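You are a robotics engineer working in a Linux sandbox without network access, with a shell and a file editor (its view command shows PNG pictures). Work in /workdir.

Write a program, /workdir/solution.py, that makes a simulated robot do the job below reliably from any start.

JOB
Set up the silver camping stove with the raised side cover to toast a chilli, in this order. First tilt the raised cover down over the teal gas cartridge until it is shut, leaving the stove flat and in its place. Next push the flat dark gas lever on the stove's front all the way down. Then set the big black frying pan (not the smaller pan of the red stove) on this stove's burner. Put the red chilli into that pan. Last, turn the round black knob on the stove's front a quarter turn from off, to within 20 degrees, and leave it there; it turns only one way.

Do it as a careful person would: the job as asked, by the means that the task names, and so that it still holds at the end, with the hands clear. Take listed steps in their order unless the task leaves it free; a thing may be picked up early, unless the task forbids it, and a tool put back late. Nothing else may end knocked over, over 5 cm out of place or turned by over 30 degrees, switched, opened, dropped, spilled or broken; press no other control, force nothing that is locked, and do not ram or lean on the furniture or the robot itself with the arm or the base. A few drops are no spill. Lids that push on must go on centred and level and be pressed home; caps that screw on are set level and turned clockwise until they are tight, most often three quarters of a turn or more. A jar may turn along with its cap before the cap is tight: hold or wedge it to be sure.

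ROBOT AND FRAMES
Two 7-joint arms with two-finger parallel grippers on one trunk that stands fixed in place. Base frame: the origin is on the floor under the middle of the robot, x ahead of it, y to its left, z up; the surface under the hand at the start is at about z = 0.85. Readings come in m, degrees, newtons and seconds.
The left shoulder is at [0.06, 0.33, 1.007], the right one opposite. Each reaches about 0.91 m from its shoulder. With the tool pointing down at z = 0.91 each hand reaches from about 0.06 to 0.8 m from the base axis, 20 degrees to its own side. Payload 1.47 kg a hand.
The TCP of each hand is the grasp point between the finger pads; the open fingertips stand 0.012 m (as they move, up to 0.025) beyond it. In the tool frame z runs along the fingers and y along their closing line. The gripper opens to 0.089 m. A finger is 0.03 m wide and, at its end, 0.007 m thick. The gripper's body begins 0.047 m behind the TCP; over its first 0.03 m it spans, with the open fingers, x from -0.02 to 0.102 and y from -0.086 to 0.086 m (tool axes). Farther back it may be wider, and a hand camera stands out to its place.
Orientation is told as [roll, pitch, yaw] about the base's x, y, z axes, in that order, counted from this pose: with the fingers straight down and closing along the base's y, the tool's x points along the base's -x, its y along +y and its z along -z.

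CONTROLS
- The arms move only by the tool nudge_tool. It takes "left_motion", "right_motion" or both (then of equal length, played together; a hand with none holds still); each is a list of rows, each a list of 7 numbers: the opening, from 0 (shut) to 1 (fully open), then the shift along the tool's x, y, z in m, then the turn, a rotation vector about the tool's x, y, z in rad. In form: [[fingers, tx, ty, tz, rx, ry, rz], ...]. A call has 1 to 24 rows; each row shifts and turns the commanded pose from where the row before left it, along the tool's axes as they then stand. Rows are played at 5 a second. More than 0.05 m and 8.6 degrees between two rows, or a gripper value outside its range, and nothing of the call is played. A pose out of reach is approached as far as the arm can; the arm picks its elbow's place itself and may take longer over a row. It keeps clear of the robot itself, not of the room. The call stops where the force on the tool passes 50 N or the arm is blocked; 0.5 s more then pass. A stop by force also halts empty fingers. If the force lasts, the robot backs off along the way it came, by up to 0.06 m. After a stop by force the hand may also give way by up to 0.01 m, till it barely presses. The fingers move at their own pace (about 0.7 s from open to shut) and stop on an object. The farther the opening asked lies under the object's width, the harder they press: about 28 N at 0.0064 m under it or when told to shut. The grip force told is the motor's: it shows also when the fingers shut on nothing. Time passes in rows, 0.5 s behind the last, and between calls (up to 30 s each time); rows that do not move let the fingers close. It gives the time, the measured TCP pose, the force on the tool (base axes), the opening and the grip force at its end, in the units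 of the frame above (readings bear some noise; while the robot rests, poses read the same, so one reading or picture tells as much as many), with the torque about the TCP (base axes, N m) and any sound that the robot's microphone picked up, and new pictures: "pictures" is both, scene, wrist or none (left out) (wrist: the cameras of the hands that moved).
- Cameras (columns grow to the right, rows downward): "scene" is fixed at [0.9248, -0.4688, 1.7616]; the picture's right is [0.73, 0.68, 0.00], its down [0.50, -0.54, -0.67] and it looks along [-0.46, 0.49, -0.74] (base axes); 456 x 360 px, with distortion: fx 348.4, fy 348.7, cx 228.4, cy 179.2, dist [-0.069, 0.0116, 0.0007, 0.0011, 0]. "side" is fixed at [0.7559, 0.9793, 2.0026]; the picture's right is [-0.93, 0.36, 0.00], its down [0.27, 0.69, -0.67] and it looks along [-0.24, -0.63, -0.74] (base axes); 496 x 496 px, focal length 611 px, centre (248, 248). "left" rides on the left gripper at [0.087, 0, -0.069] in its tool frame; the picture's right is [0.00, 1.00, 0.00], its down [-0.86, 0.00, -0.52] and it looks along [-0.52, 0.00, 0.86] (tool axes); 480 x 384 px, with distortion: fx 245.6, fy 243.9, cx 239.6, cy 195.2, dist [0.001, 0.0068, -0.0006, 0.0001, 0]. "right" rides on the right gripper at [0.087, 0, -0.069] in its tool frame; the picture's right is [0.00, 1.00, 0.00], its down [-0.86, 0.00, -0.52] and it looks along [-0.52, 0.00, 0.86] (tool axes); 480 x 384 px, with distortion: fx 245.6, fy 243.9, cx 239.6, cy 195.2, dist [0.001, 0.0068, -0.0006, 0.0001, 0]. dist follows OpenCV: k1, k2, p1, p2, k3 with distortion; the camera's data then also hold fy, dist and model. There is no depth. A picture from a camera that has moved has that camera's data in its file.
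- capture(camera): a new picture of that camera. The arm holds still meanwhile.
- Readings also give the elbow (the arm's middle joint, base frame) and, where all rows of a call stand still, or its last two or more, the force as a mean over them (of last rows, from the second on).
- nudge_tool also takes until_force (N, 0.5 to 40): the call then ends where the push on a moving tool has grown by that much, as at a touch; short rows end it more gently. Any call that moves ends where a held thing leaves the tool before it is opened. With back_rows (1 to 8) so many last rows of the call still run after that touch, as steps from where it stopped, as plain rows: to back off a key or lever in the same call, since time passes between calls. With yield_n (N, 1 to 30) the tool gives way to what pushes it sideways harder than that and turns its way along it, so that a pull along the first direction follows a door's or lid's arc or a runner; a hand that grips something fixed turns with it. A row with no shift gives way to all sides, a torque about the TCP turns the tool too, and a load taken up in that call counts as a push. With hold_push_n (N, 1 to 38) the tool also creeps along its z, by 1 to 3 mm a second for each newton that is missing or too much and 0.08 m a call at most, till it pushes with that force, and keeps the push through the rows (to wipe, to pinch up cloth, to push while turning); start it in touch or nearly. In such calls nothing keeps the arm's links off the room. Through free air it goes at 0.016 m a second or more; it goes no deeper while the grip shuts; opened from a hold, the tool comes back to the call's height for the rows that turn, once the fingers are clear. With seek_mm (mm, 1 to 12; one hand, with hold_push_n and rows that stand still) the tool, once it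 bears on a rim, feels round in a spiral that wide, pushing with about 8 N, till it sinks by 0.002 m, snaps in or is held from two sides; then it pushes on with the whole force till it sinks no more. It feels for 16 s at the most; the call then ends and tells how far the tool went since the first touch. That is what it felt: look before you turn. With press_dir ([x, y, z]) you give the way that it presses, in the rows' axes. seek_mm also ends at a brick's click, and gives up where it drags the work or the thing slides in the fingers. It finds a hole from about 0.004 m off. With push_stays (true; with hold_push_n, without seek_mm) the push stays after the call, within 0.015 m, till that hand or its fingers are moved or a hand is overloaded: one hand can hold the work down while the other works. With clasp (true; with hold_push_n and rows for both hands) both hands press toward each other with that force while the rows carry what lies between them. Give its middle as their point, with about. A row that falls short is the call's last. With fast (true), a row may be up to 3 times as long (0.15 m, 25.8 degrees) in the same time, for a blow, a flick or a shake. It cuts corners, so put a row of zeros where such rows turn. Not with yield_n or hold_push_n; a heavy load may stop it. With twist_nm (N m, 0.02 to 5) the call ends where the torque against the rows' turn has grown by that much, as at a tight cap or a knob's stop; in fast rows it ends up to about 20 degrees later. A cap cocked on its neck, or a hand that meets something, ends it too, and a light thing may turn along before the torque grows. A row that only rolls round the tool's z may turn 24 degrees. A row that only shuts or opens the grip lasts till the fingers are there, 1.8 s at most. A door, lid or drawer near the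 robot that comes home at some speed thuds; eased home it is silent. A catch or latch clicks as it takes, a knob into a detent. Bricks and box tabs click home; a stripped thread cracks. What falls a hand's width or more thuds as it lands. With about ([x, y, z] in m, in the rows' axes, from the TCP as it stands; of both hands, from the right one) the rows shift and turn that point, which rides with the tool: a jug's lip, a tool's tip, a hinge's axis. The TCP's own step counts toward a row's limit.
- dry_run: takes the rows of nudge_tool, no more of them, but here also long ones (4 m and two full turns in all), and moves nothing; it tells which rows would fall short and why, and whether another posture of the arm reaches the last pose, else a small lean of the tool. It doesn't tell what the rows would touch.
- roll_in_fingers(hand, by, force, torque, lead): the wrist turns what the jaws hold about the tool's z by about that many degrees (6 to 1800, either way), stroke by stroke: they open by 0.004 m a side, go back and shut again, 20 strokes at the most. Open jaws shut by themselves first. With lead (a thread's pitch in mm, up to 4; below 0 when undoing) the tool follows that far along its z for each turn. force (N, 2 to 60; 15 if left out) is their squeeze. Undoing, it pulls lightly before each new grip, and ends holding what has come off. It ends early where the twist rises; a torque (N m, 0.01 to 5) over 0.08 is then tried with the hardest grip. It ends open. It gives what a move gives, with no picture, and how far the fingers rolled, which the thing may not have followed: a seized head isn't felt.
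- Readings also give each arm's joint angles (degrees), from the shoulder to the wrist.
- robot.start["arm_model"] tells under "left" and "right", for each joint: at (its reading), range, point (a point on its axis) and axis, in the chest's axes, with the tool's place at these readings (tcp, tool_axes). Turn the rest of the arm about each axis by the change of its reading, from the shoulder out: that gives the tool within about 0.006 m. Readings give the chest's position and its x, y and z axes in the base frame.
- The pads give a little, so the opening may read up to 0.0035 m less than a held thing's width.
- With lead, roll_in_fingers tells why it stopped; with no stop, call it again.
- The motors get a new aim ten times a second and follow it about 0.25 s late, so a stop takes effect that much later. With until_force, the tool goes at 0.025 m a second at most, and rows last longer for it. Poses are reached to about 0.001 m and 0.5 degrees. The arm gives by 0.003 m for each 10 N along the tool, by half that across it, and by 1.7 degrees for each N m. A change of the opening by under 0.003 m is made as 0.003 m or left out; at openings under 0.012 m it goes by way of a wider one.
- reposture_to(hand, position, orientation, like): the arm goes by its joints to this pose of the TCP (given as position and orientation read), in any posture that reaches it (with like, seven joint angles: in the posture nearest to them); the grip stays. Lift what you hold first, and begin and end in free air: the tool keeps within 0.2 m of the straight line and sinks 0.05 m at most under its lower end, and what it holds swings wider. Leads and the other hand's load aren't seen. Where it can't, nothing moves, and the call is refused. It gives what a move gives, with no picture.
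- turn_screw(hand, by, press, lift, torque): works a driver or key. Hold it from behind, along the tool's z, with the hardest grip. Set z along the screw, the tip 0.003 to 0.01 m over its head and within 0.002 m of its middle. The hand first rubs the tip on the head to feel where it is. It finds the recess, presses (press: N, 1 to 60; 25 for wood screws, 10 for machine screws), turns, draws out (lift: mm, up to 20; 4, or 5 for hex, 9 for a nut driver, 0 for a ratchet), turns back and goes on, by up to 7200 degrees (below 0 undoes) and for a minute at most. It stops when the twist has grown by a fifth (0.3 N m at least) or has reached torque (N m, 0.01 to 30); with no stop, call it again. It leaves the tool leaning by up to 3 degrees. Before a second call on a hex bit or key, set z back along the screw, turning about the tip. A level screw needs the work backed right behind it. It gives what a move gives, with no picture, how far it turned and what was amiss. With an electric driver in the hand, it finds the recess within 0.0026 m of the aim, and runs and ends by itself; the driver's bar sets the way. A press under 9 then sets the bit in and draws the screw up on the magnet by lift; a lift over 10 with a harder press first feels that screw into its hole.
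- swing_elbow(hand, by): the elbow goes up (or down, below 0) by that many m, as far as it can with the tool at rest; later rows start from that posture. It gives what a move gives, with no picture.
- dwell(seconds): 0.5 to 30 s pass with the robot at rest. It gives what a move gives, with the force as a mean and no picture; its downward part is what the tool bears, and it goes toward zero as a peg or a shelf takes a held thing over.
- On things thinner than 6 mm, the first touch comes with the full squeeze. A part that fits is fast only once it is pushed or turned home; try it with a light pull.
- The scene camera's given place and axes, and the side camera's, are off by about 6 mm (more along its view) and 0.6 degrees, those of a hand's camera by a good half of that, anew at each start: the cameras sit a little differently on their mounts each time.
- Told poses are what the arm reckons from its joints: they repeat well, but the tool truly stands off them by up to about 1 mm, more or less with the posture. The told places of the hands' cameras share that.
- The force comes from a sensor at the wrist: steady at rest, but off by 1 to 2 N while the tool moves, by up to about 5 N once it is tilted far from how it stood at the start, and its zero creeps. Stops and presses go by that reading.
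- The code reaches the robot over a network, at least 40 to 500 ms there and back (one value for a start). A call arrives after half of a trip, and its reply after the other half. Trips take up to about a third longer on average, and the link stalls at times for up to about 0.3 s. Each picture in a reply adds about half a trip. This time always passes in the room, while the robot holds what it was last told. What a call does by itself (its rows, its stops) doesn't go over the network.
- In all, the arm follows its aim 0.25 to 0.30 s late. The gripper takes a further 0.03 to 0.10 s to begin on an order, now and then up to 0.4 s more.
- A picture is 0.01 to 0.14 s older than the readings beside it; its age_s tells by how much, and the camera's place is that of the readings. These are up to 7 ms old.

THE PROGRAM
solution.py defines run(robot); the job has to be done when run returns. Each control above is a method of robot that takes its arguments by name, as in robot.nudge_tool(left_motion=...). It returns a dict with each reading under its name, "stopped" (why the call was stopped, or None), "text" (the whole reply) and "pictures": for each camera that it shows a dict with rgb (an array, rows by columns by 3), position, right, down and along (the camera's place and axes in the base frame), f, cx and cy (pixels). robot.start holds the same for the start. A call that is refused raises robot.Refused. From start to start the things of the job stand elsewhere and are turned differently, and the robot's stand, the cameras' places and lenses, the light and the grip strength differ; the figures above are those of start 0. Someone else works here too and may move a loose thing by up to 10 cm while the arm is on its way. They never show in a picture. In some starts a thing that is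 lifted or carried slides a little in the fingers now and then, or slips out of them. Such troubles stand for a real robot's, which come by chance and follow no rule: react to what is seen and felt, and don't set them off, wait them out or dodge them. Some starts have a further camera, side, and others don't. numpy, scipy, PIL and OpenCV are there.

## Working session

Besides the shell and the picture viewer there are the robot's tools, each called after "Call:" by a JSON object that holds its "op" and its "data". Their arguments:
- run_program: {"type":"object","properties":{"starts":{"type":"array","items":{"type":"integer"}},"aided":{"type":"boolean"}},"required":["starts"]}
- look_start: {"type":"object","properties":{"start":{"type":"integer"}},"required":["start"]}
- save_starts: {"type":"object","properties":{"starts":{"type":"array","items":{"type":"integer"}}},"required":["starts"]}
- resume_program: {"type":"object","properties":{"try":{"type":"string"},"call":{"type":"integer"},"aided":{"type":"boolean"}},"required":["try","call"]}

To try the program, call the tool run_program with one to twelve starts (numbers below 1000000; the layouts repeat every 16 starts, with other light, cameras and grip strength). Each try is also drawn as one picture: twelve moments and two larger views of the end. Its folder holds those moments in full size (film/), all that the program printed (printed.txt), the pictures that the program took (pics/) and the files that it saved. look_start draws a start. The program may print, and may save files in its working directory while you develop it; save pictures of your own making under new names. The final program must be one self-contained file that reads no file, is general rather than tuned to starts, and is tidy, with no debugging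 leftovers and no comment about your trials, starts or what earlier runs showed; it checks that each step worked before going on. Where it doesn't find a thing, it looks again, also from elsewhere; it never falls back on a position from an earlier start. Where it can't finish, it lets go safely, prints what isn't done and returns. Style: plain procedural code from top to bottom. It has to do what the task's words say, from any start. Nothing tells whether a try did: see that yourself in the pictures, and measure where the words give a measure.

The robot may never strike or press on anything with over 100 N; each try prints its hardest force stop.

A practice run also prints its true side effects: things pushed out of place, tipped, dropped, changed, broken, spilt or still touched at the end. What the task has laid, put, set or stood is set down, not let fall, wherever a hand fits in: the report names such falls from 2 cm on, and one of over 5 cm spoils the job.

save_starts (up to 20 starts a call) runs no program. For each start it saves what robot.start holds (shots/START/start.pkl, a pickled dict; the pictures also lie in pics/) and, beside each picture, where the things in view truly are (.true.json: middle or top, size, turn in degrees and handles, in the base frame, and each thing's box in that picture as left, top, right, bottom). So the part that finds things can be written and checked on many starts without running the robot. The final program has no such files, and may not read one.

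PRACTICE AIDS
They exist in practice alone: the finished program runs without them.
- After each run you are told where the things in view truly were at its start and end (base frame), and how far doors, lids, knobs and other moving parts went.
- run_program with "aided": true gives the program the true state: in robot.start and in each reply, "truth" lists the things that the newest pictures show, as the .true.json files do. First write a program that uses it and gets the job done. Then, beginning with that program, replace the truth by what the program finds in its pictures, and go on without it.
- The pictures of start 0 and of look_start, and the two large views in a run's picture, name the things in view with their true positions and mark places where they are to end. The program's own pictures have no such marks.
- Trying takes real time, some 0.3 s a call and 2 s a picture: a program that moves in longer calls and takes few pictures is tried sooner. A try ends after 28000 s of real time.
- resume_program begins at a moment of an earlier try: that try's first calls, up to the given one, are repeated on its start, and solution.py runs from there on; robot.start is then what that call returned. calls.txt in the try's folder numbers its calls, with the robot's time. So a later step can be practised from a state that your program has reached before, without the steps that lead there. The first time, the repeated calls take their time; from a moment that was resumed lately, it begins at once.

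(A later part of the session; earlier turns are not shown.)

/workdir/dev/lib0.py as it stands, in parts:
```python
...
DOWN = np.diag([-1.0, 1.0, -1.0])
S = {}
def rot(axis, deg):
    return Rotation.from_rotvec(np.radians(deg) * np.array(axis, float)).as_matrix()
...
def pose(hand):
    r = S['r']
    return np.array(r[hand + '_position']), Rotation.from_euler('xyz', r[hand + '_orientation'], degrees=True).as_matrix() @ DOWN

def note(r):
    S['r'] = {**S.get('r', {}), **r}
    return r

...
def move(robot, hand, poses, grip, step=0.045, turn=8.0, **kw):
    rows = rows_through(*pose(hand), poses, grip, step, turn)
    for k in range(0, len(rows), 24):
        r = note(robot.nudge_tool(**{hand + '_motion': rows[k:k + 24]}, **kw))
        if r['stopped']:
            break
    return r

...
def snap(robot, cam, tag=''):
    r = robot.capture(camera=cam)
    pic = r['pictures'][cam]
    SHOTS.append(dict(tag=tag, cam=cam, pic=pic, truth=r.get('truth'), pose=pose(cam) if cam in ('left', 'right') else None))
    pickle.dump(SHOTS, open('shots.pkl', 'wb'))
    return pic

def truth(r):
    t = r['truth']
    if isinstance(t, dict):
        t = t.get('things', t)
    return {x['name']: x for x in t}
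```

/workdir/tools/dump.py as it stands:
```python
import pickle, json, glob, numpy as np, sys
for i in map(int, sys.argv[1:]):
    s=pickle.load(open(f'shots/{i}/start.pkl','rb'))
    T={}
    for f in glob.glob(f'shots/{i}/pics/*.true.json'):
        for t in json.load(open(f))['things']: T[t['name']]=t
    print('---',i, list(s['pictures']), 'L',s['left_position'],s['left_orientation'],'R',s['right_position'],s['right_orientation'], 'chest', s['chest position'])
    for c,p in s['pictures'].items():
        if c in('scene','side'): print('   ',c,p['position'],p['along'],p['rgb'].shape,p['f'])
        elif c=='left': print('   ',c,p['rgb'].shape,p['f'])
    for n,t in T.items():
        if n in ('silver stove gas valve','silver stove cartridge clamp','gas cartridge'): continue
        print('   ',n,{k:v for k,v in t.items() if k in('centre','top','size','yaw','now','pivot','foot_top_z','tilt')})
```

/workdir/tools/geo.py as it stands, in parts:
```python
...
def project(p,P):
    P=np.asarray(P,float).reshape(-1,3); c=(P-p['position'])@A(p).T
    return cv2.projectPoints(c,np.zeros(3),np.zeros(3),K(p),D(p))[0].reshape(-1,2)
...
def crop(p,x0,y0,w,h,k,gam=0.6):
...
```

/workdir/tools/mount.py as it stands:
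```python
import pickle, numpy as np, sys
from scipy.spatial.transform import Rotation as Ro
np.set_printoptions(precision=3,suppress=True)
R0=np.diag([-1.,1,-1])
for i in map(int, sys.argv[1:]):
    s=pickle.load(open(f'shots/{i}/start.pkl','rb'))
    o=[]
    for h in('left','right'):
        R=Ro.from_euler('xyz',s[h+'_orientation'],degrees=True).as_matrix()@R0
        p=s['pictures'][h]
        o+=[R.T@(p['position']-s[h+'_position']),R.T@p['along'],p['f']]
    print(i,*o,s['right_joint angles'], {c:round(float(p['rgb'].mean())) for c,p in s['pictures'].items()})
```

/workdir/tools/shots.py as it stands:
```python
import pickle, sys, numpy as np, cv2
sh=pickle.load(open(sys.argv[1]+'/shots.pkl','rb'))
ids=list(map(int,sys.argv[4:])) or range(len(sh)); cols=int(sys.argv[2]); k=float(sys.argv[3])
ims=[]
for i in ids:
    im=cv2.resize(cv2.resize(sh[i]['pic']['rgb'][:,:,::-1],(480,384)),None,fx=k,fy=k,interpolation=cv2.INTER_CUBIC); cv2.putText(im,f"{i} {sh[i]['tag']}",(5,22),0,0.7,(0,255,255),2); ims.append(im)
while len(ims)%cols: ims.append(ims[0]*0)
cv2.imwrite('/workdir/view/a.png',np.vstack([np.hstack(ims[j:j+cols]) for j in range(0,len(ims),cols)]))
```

View /workdir/view/a.png

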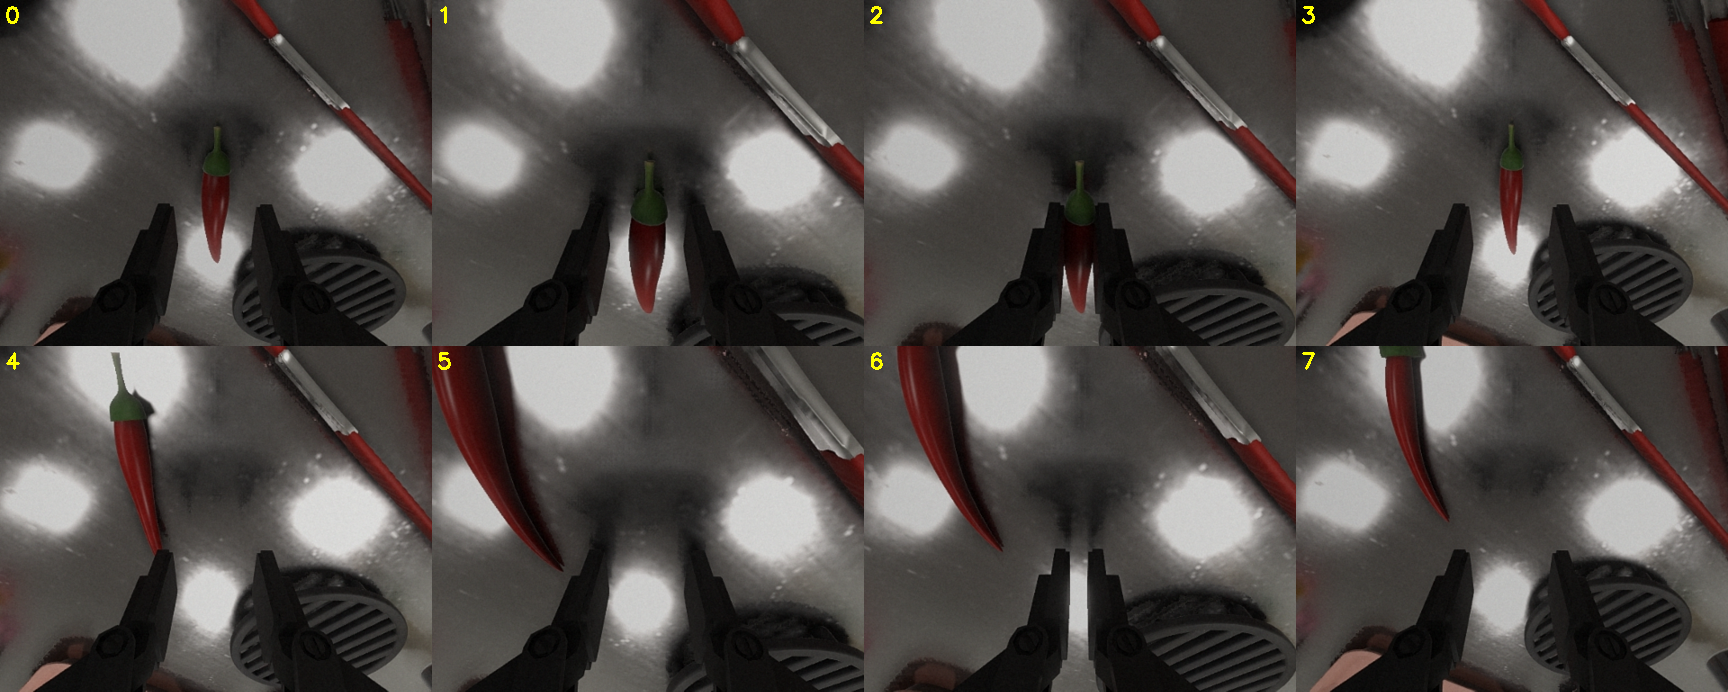

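```bash
cd /workdir; cat > dev/e8.py <<'E'
def run(robot):
    note(robot.start)
    T = truth(robot.capture(camera='scene'))
    st = T['silver stove']; yaw = st['yaw'] - 180
    Q = rot(Z, yaw); c = np.array([*st['centre'][:2], 0])
    W = lambda x, y, z: c + Q @ np.array([x, y, z])
    def show(tag):
        t = truth(robot.capture(camera='right'))['silver stove knob']
        r = S['r']
        print(tag, Q.T @ (pose('right')[0] - W(0, -0.12, 0.885 + 0.0245)), 'F', r['right_force'], t['now'], [l for l in r['text'].split('\n') if 'hear' in l], bool(r['stopped']))
    H = Q @ DOWN
    K = lambda y, z: W(-0.161, -0.12 + y, 0.885 + 0.0245 + z)
    move(robot, 'right', [(K(-0.02, 0.04), H)], 0); show('pre')
    move(robot, 'right', [(K(-0.02, 0.009), H)], 0, step=0.005); show('down')
    for y in np.arange(-0.012, 0.0041, 0.002):
        move(robot, 'right', [(K(y, 0.009), H)], 0, step=0.002); show('y')
    move(robot, 'right', [(K(0.003, 0.04), H)], 0, step=0.005); show('up'); snap(robot, 'right')
    move(robot, 'right', [(K(0.003, 0.012), H)], 0, step=0.005); show('dn')
    for z in np.arange(0.008, -0.001, -0.002):
        move(robot, 'right', [(K(0.003, z), H)], 0, step=0.002); show('z')
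    move(robot, 'right', [(K(0.003, 0.04), H)], 0, step=0.005); show('up'); snap(robot, 'right')
    move(robot, 'right', [(K(0.0, 0.04) - 0.02 * Q[:, 0], H)], 1); snap(robot, 'right')
    move(robot, 'right', [(K(0.0, 0.025) - 0.03 * Q[:, 0], Q @ rot(Y, -15) @ DOWN)], 1); snap(robot, 'right'); note(robot.dwell(seconds=5)); show('end')
E
cat dev/lib0.py dev/e8.py > solution.py
```

```text
(no output)
```

Call:
{"op": "resume_program", "data": {"try": "runs/006_start1", "call": 75, "aided": true}}

```text
start 1: the program ran to its end; ended at 160 s after 47 calls; force stops 0; side effects: cold chilli broken; picture: runs/010_start1/film.png
truly, at the start (base frame, m): silver stove cartridge cover middle [0.562, -0.266, 0.96], turned to 70.0 degrees (shut 0.0, open 110.0); silver stove gas lever middle [0.417, -0.146, 0.898], slid to 0.0 (shut 0.0, open 0.022); frying pan middle [0.485, 0.25, 0.884], turned 180.0 degrees; silver stove ring top [0.565, -0.058, 0.931], turned 180.0 degrees; chilli middle [0.759, 0.435, 0.86], turned -148.0 degrees; silver stove knob middle [0.42, -0.213, 0.885], turned to 0.0 degrees (shut 0.0, open 140.0); silver stove middle [0.565, -0.093, 0.894], turned 180.0 degrees; silver stove gas valve middle [0.463, -0.213, 0.895], slid to 0.0 (shut 0.0, open 0.011); gas cartridge middle [0.565, -0.213, 0.902], turned 7.0 degrees
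truly, at the end (base frame, m): silver stove cartridge cover middle [0.562, -0.215, 0.934], turned to -0.0 degrees (shut 0.0, open 110.0); silver stove gas lever middle [0.417, -0.146, 0.876], slid to 0.022 (shut 0.0, open 0.022); frying pan middle [0.482, -0.058, 0.965], turned -176.0 degrees; silver stove ring top [0.565, -0.058, 0.931], turned 180.0 degrees; chilli middle [0.561, -0.055, 0.942], turned -155.0 degrees; silver stove knob middle [0.42, -0.213, 0.885], turned to 93.7 degrees (shut 0.0, open 140.0); silver stove middle [0.565, -0.093, 0.894], turned 180.0 degrees; silver stove valve pin middle [0.471, -0.213, 0.902], slid to 0.0036 (shut 0.0, open 0.004); silver stove gas valve middle [0.474, -0.213, 0.895], slid to 0.011 (shut 0.0, open 0.011); gas cartridge middle [0.566, -0.213, 0.902], turned -42.0 degrees; lemongrass stalk middle [0.569, -0.479, 0.858], turned 167.0 degrees; lemongrass stalk middle [0.579, -0.514, 0.857], turned 172.0 degrees; wooden spoon middle [0.43, 0.5, 0.858], turned -85.0 degrees; narrow tray middle [0.778, -0.361, 0.858], turned 180.0 degrees
truly, parts that move: silver stove cartridge cover turns from 0 (shut) to 110 (open) degrees: 70 at the start, -0 to 70 on the way, -0 at the end; silver stove gas lever slides from 0 (shut) to 22 (open) mm: 0 at the start, 0 to 22 on the way, 22 at the end; silver stove knob turns from 0 (shut) to 140 (open) degrees: 0 at the start, 0 to 93.7 on the way, 93.7 at the end; silver stove gas valve slides from 0 (shut) to 11 (open) mm: 0 at the start, 0 to 11 on the way, 11 at the end; silver stove valve pin slides from 0 (shut) to 4 (open) mm: 3.6 at the start, 3.6 to 3.6 on the way, 3.6 at the end
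pre [-0.1609 -0.0196  0.0399] F [-0.1, 0.2, -0.2] 0.0 [] False
down [-0.1603 -0.0209  0.0093] F [-0.1, 0.1, 0.0] 0.0 [] False
y [-0.1615 -0.0114  0.0089] F [-0.1, -0.1, 0.0] 0.0 [] False
y [-0.1608 -0.0106  0.0088] F [-0.4, -0.6, -0.5] 0.0 [] False
y [-0.161  -0.0082  0.0093] F [0.8, -2.8, 0.1] 9.1 [] False
y [-0.1609 -0.0058  0.0094] F [0.2, -2.6, 2.2] 21.0 [] False
y [-0.1608 -0.0042  0.0092] F [0.6, -2.5, 1.9] 32.0 [] False
y [-0.1608 -0.002   0.0086] F [1.1, -2.5, 1.3] 42.8 [] False
y [-0.1616 -0.0001  0.0089] F [0.2, -2.0, 1.0] 50.6 [] False
y [-0.1612  0.0031  0.0089] F [-0.9, -1.6, 0.6] 59.4 [] False
y [-0.1612  0.0031  0.0089] F [-0.8, -1.0, 0.5] 59.4 [] False
up [-0.1608  0.0037  0.0397] F [-0.3, 0.2, -0.1] 59.4 [] False
dn [-0.161   0.0028  0.0114] F [-0.2, 0.1, -0.5] 59.4 [] False
z [-0.1609  0.0028  0.0088] F [-0.3, -0.1, 1.2] 59.6 [] False
z [-0.1606  0.0039  0.007 ] F [-1.0, 0.3, 3.7] 68.4 [] False
z [-0.1605  0.0036  0.0048] F [0.1, 1.2, 4.3] 80.0 [] False
z [-0.1606  0.0038  0.004 ] F [1.2, 3.1, 7.3] 89.2 [] False
z [-0.1606  0.0041  0.0036] F [-2.8, 1.5, 16.0] 93.6 [] False
up [-0.1617  0.0008  0.0328] F [0.1, -0.1, -0.4] 93.7 [] False
end [-0.1908 -0.0001  0.0246] F [-0.2, 0.0, -0.2] 93.7 [] False
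```

Call:
{"op": "save_starts", "data": {"starts": [16,17,18,19,20,21,22,23,24,25,26,27,28,29,30,31,32,33,34,35]}}

```text
shots/16: start.pkl, pics/000_scene.true.json, pics/000_right.true.json, pics/000_left.true.json, pics/000_side.true.json
shots/17: start.pkl, pics/000_scene.true.json, pics/000_right.true.json, pics/000_left.true.json, pics/000_side.true.json
shots/18: start.pkl, pics/000_scene.true.json, pics/000_right.true.json, pics/000_left.true.json, pics/000_side.true.json
shots/19: start.pkl, pics/000_scene.true.json, pics/000_right.true.json, pics/000_left.true.json, pics/000_side.true.json
shots/20: start.pkl, pics/000_scene.true.json, pics/000_right.true.json, pics/000_left.true.json, pics/000_side.true.json
shots/21: start.pkl, pics/000_scene.true.json, pics/000_right.true.json, pics/000_left.true.json, pics/000_side.true.json
shots/22: start.pkl, pics/000_scene.true.json, pics/000_right.true.json, pics/000_left.true.json, pics/000_side.true.json
shots/23: start.pkl, pics/000_scene.true.json, pics/000_right.true.json, pics/000_left.true.json, pics/000_side.true.json
shots/24: start.pkl, pics/000_scene.true.json, pics/000_right.true.json, pics/000_left.true.json, pics/000_side.true.json
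shots/25: start.pkl, pics/000_scene.true.json, pics/000_right.true.json, pics/000_left.true.json, pics/000_side.true.json
shots/26: start.pkl, pics/000_scene.true.json, pics/000_right.true.json, pics/000_left.true.json, pics/000_side.true.json
shots/27: start.pkl, pics/000_scene.true.json, pics/000_right.true.json, pics/000_left.true.json, pics/000_side.true.json
shots/28: start.pkl, pics/000_scene.true.json, pics/000_right.true.json, pics/000_left.true.json, pics/000_side.true.json
shots/29: start.pkl, pics/000_scene.true.json, pics/000_right.true.json, pics/000_left.true.json, pics/000_side.true.json
shots/30: start.pkl, pics/000_scene.true.json, pics/000_right.true.json, pics/000_left.true.json, pics/000_side.true.json
shots/31: start.pkl, pics/000_scene.true.json, pics/000_right.true.json, pics/000_left.true.json, pics/000_side.true.json
shots/32: start.pkl, pics/000_scene.true.json, pics/000_right.true.json, pics/000_left.true.json, pics/000_side.true.json
shots/33: start.pkl, pics/000_scene.true.json, pics/000_right.true.json, pics/000_left.true.json, pics/000_side.true.json
shots/34: start.pkl, pics/000_scene.true.json, pics/000_right.true.json, pics/000_left.true.json, pics/000_side.true.json
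shots/35: start.pkl, pics/000_scene.true.json, pics/000_right.true.json, pics/000_left.true.json, pics/000_side.true.json
```

```bash
cd /workdir; head -4 runs/010_start1/printed.txt; python3 tools/shots.py runs/010_start1 4 1; python3 tools/mount.py $(seq 16 35) | sed 's/.*245.6//' ; python3 tools/dump.py 16 17 | cut -c1-150
```

```text
pre [-0.1609 -0.0196  0.0399] F [-0.1, 0.2, -0.2] 0.0 [] False
down [-0.1603 -0.0209  0.0093] F [-0.1, 0.1, 0.0] 0.0 [] False
y [-0.1615 -0.0114  0.0089] F [-0.1, -0.1, 0.0] 0.0 [] False
y [-0.1608 -0.0106  0.0088] F [-0.4, -0.6, -0.5] 0.0 [] False
 [67.0, -31.7, -25.3, 105.5, -13.4, 103.4, -138.1] {'scene': 140, 'right': 100, 'left': 95, 'side': 115}
 [-29.5, -13.7, -14.8, 101.6, -3.5, 91.6, 136.0] {'scene': 116, 'right': 127, 'left': 102, 'side': 127}
 [70.7, -23.7, -27.9, 97.8, -11.1, 102.9, -137.9] {'scene': 135, 'right': 116, 'left': 94, 'side': 115}
 [-35.6, -13.1, -14.8, 99.2, -3.3, 93.5, 129.7] {'scene': 131, 'right': 116, 'left': 109, 'side': 136}
 [65.8, -23.5, -24.8, 97.1, -10.1, 104.3, -139.6] {'scene': 119, 'right': 107, 'left': 105, 'side': 124}
 [-32.4, -5.9, -13.8, 77.6, -1.5, 108.0, 133.4] {'scene': 129, 'right': 134, 'left': 107, 'side': 120}
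 [65.4, -19.6, -24.7, 93.6, -8.4, 104.3, -140.1] {'scene': 119, 'right': 119, 'left': 99, 'side': 135}
 [65.2, -23.5, -24.5, 92.8, -10.1, 108.7, -140.6] {'scene': 151, 'right': 118, 'left': 106, 'side': 124}
 [63.9, -22.4, -23.6, 99.8, -8.9, 100.6, -139.7] {'scene': 131, 'right': 103, 'left': 108, 'side': 127}
 [-31.2, -14.1, -12.9, 103.9, -3.0, 89.8, 136.4] {'scene': 139, 'right': 117, 'left': 99, 'side': 137}
 [70.5, -26.7, -27.4, 96.5, -12.5, 107.1, -138.0] {'scene': 133, 'right': 109, 'left': 102, 'side': 134}
 [70.5, -27.1, -27.3, 96.2, -12.7, 107.8, -138.1] {'scene': 148, 'right': 117, 'left': 137, 'side': 116}
 [67.6, -38.2, -24.1, 103.5, -15.7, 111.5, -137.5] {'scene': 129, 'right': 115, 'left': 106, 'side': 109}
 [72.2, -21.0, -29.1, 89.4, -10.7, 108.8, -138.7] {'scene': 132, 'right': 113, 'left': 110, 'side': 141}
 [-38.4, -12.6, -11.2, 98.0, -2.4, 94.4, 130.5] {'scene': 130, 'right': 115, 'left': 104, 'side': 132}
 [69.9, -31.0, -26.4, 99.2, -14.0, 108.6, -137.7] {'scene': 127, 'right': 109, 'left': 107, 'side': 118}
 [68.9, -34.1, -25.2, 100.0, -14.8, 110.8, -137.8] {'scene': 137, 'right': 116, 'left': 103, 'side': 111}
 [-34.7, -9.1, -10.8, 86.6, -1.7, 102.3, 134.3] {'scene': 125, 'right': 137, 'left': 104, 'side': 143}
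 [61.5, -27.4, -22.4, 110.3, -10.1, 95.3, -139.5] {'scene': 121, 'right': 121, 'left': 101, 'side': 131}
 [70.3, -28.6, -27.0, 98.0, -13.2, 107.4, -137.8] {'scene': 131, 'right': 115, 'left': 101, 'side': 132}
--- 16 ['scene', 'right', 'left', 'side'] L [0.3842, 0.0753, 1.1382] [0.0, 0.0, -0.1] R [0.3398, -0.195, 1.187] [0.0, 0.0, 0.0] chest [0.0001, -0.0, 1
    scene [0.9719 0.6174 1.6823] [-0.4901 -0.4713 -0.7332] (360, 456, 3) 289.3
    left (384, 480, 3) 245.6
    side [ 0.3777 -0.7638  1.6826] [-0.0138  0.7448 -0.6671] (496, 496, 3) 620.9
    silver stove cartridge cover {'centre': [0.475, -0.303, 0.96], 'pivot': [0.479, -0.297, 0.91], 'now': 70.1}
    silver stove gas lever {'centre': [0.363, -0.151, 0.898], 'now': 0.0}
    frying pan {'centre': [0.535, 0.2, 0.884], 'size': [0.411, 0.24, 0.069], 'yaw': 180.0, 'tilt': 0, 'foot_top_z': [0.85, 0.919]}
    silver stove ring {'top': [0.529, -0.102, 0.931], 'size': [0.17, 0.17], 'yaw': 166.0}
    chilli {'centre': [0.737, 0.4, 0.86], 'size': [0.123, 0.018, 0.02], 'yaw': -13.0, 'tilt': 0, 'foot_top_z': [0.85, 0.87]}
    silver stove knob {'centre': [0.349, -0.216, 0.885], 'pivot': [0.359, -0.219, 0.885], 'now': 0.0}
    silver stove {'centre': [0.52, -0.136, 0.894], 'size': [0.27, 0.33, 0.089], 'yaw': 166.0, 'tilt': 0, 'foot_top_z': [0.85, 0.939]}
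--- 17 ['scene', 'right', 'left', 'side'] L [0.3612, 0.1504, 1.1996] [0.1, 0.1, -0.1] R [0.3312, -0.6247, 1.1442] [0.0, 0.0, -0.1] chest [-0.0, 0.0, 1
    scene [ 0.3368 -0.8259  1.9065] [ 0.0813  0.7086 -0.7009] (360, 456, 3) 447.8
    left (384, 480, 3) 245.6
    side [0.8027 0.585  1.9056] [-0.3106 -0.4266 -0.8494] (496, 496, 3) 385.9
    silver stove cartridge cover {'centre': [0.562, -0.266, 0.96], 'pivot': [0.565, -0.259, 0.91], 'now': 70.0}
    silver stove gas lever {'centre': [0.417, -0.146, 0.898], 'now': 0.0}
    frying pan {'centre': [0.485, 0.25, 0.884], 'size': [0.411, 0.24, 0.069], 'yaw': 180.0, 'tilt': 0, 'foot_top_z': [0.85, 0.919]}
    silver stove ring {'top': [0.565, -0.058, 0.931], 'size': [0.17, 0.17], 'yaw': 180.0}
    chilli {'centre': [0.759, 0.435, 0.86], 'size': [0.123, 0.018, 0.02], 'yaw': -148.0, 'tilt': 0, 'foot_top_z': [0.85, 0.87]}
    silver stove knob {'centre': [0.42, -0.213, 0.885], 'pivot': [0.43, -0.213, 0.885], 'now': 0.0}
    silver stove {'centre': [0.565, -0.093, 0.894], 'size': [0.27, 0.33, 0.089], 'yaw': 180.0, 'tilt': 0, 'foot_top_z': [0.85, 0.939]}
    chopping block {'centre': [0.588, -0.705, 0.87], 'size': [0.3, 0.3, 0.04], 'yaw': 180.0, 'tilt': 0, 'foot_top_z': [0.85, 0.89]}
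    lemongrass stalk {'centre': [0.569, -0.479, 0.858], 'size': [0.19, 0.019, 0.018], 'yaw': 167.0, 'tilt': 1, 'foot_top_z': [0.846, 0.869]}
```

View /workdir/view/a.png

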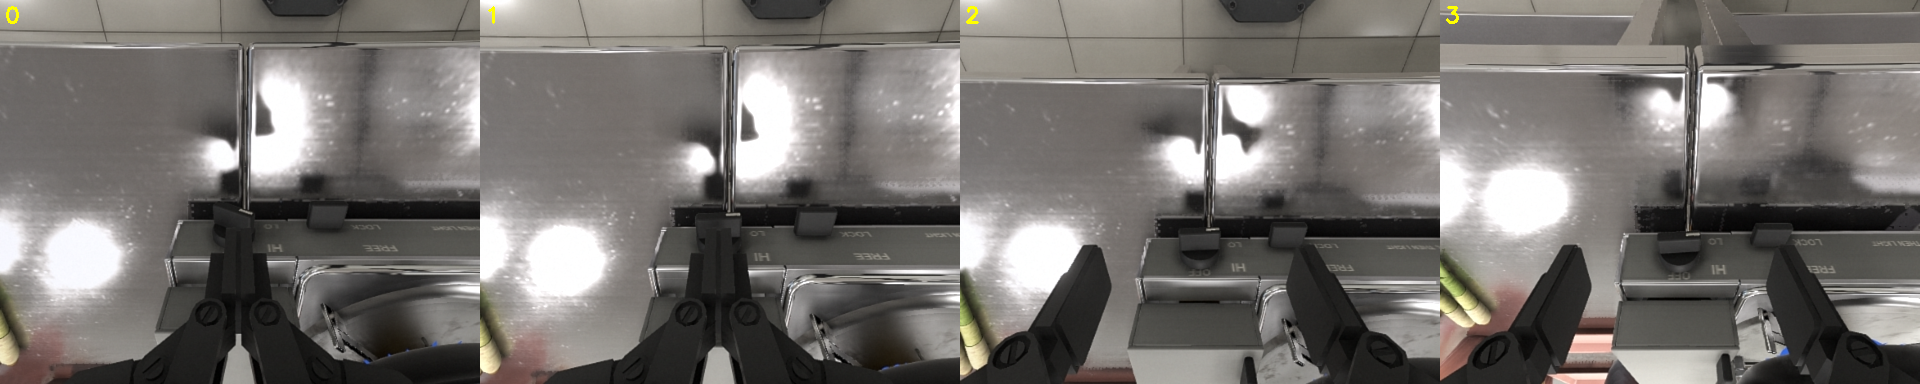

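```bash
cd /workdir
python3 - <<'E'
import sys; sys.path.insert(0,'/workdir/tools')
from geo import *
from scipy.spatial.transform import Rotation as Ro
R0=np.diag([-1.,1,-1])
ims=[]
for i,h in ((0,'left'),(1,'right'),(9,'left')):
    s=pickle.load(open(f'/workdir/shots/{i}/start.pkl','rb')); p=s['pictures'][h]
    R=Ro.from_euler('xyz',s[h+'_orientation'],degrees=True).as_matrix()@R0; t=np.array(s[h+'_position'])
    k=5; x0,y0=60,220
    im=crop(p,x0,y0,110,120,k)
    g=0.0444
    for line in ([(0.015,-g,-0.02),(0.015,-g,0.012),(0.015,-g-0.007,0.012),(0.015,-g-0.007,-0.02)],[(0.015,-g,0.012),(-0.015,-g,0.012),(-0.015,-g,-0.02)]):
        uv=(project(p,np.array(line)@R.T+t)-[x0,y0]+.5)*k
        cv2.polylines(im,[uv.astype(np.int32)],False,(0,0,255),1)
    ims.append(im)
cv2.imwrite('/workdir/view/a.png',np.hstack(ims))
E
```

```text
(no output)
```

View /workdir/view/a.png

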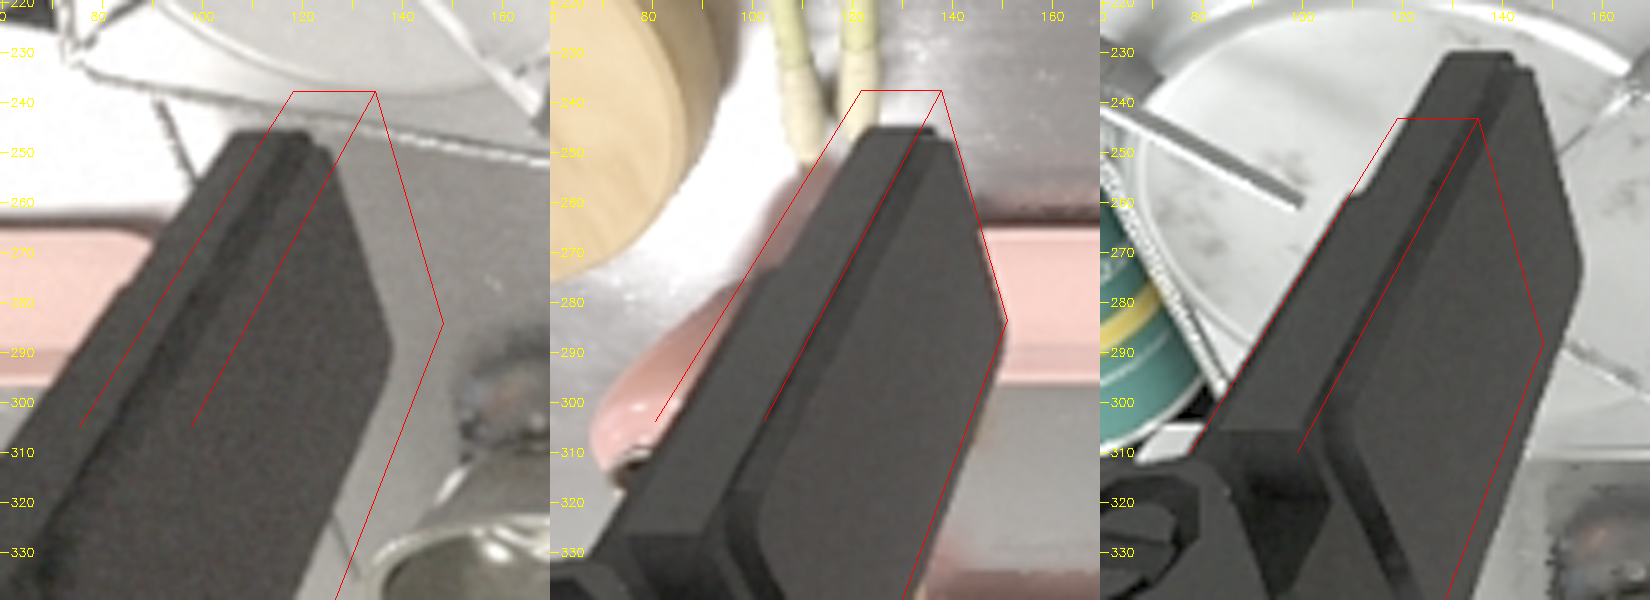

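```bash
cd /workdir && ls && ls dev tools runs shots && cat dev/lib0.py
```

```text
dev
pics
runs
shots
solution.py
start0
tools
view
dev:
e1.py
e2.py
e3.py
e4.py
e5.py
e6.py
e7.py
e8.py
lib0.py

runs:
002_start1
003_start1
004_start1
005_start1
006_start1
007_start1
008_start1
009_start3
010_start1

shots:
0
1
10
11
12
13
14
15
16
17
18
19
2
20
21
22
23
24
25
26
27
28
29
3
30
31
32
33
34
35
4
5
6
7
8
9

tools:
dump.py
geo.py
mont.py
mount.py
shots.py
import numpy as np, cv2, pickle
from scipy.spatial.transform import Rotation
np.set_printoptions(precision=4, suppress=True)
DOWN = np.diag([-1.0, 1.0, -1.0])
S = {}

def rot(axis, deg):
    return Rotation.from_rotvec(np.radians(deg) * np.array(axis, float)).as_matrix()
X, Y, Z = np.eye(3)

def pose(hand):
    r = S['r']
    return np.array(r[hand + '_position']), Rotation.from_euler('xyz', r[hand + '_orientation'], degrees=True).as_matrix() @ DOWN

def note(r):
    S['r'] = {**S.get('r', {}), **r}
    return r

def rows_through(p, R, poses, grip, step=0.045, turn=8.0):
    rows = []
    for q, Q in poses:
        w = Rotation.from_matrix(R.T @ Q).as_rotvec()
        n = max(1, int(np.ceil(max(np.linalg.norm(q - p) / step, np.degrees(np.linalg.norm(w)) / turn))))
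        d = (q - p) / n
        for _ in range(n):
            rows.append([float(grip), *map(float, R.T @ d), *map(float, w / n)])
            R = R @ Rotation.from_rotvec(w / n).as_matrix()
        p = q
    return rows

def move(robot, hand, poses, grip, step=0.045, turn=8.0, **kw):
    rows = rows_through(*pose(hand), poses, grip, step, turn)
    for k in range(0, len(rows), 24):
        r = note(robot.nudge_tool(**{hand + '_motion': rows[k:k + 24]}, **kw))
        if r['stopped']:
            break
    return r

def say(tag, hand):
    r = S['r']
    print(tag, 't', r['t'], r[hand + '_position'], r[hand + '_orientation'], 'F', r[hand + '_force'], 'T', r[hand + '_ft_torque'], 'gap', r[hand + '_finger_gap'], r[hand + '_grip_force'], 'q', r[hand + '_joint angles'], 'stop', r['stopped'], {k: v for k, v in r.items() if 'sound' in k})

SHOTS = []
def snap(robot, cam, tag=''):
    r = robot.capture(camera=cam)
    pic = r['pictures'][cam]
    SHOTS.append(dict(tag=tag, cam=cam, pic=pic, truth=r.get('truth'), pose=pose(cam) if cam in ('left', 'right') else None))
    pickle.dump(SHOTS, open('shots.pkl', 'wb'))
    return pic

def truth(r):
    t = r['truth']
    if isinstance(t, dict):
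        t = t.get('things', t)
    return {x['name']: x for x in t}
```

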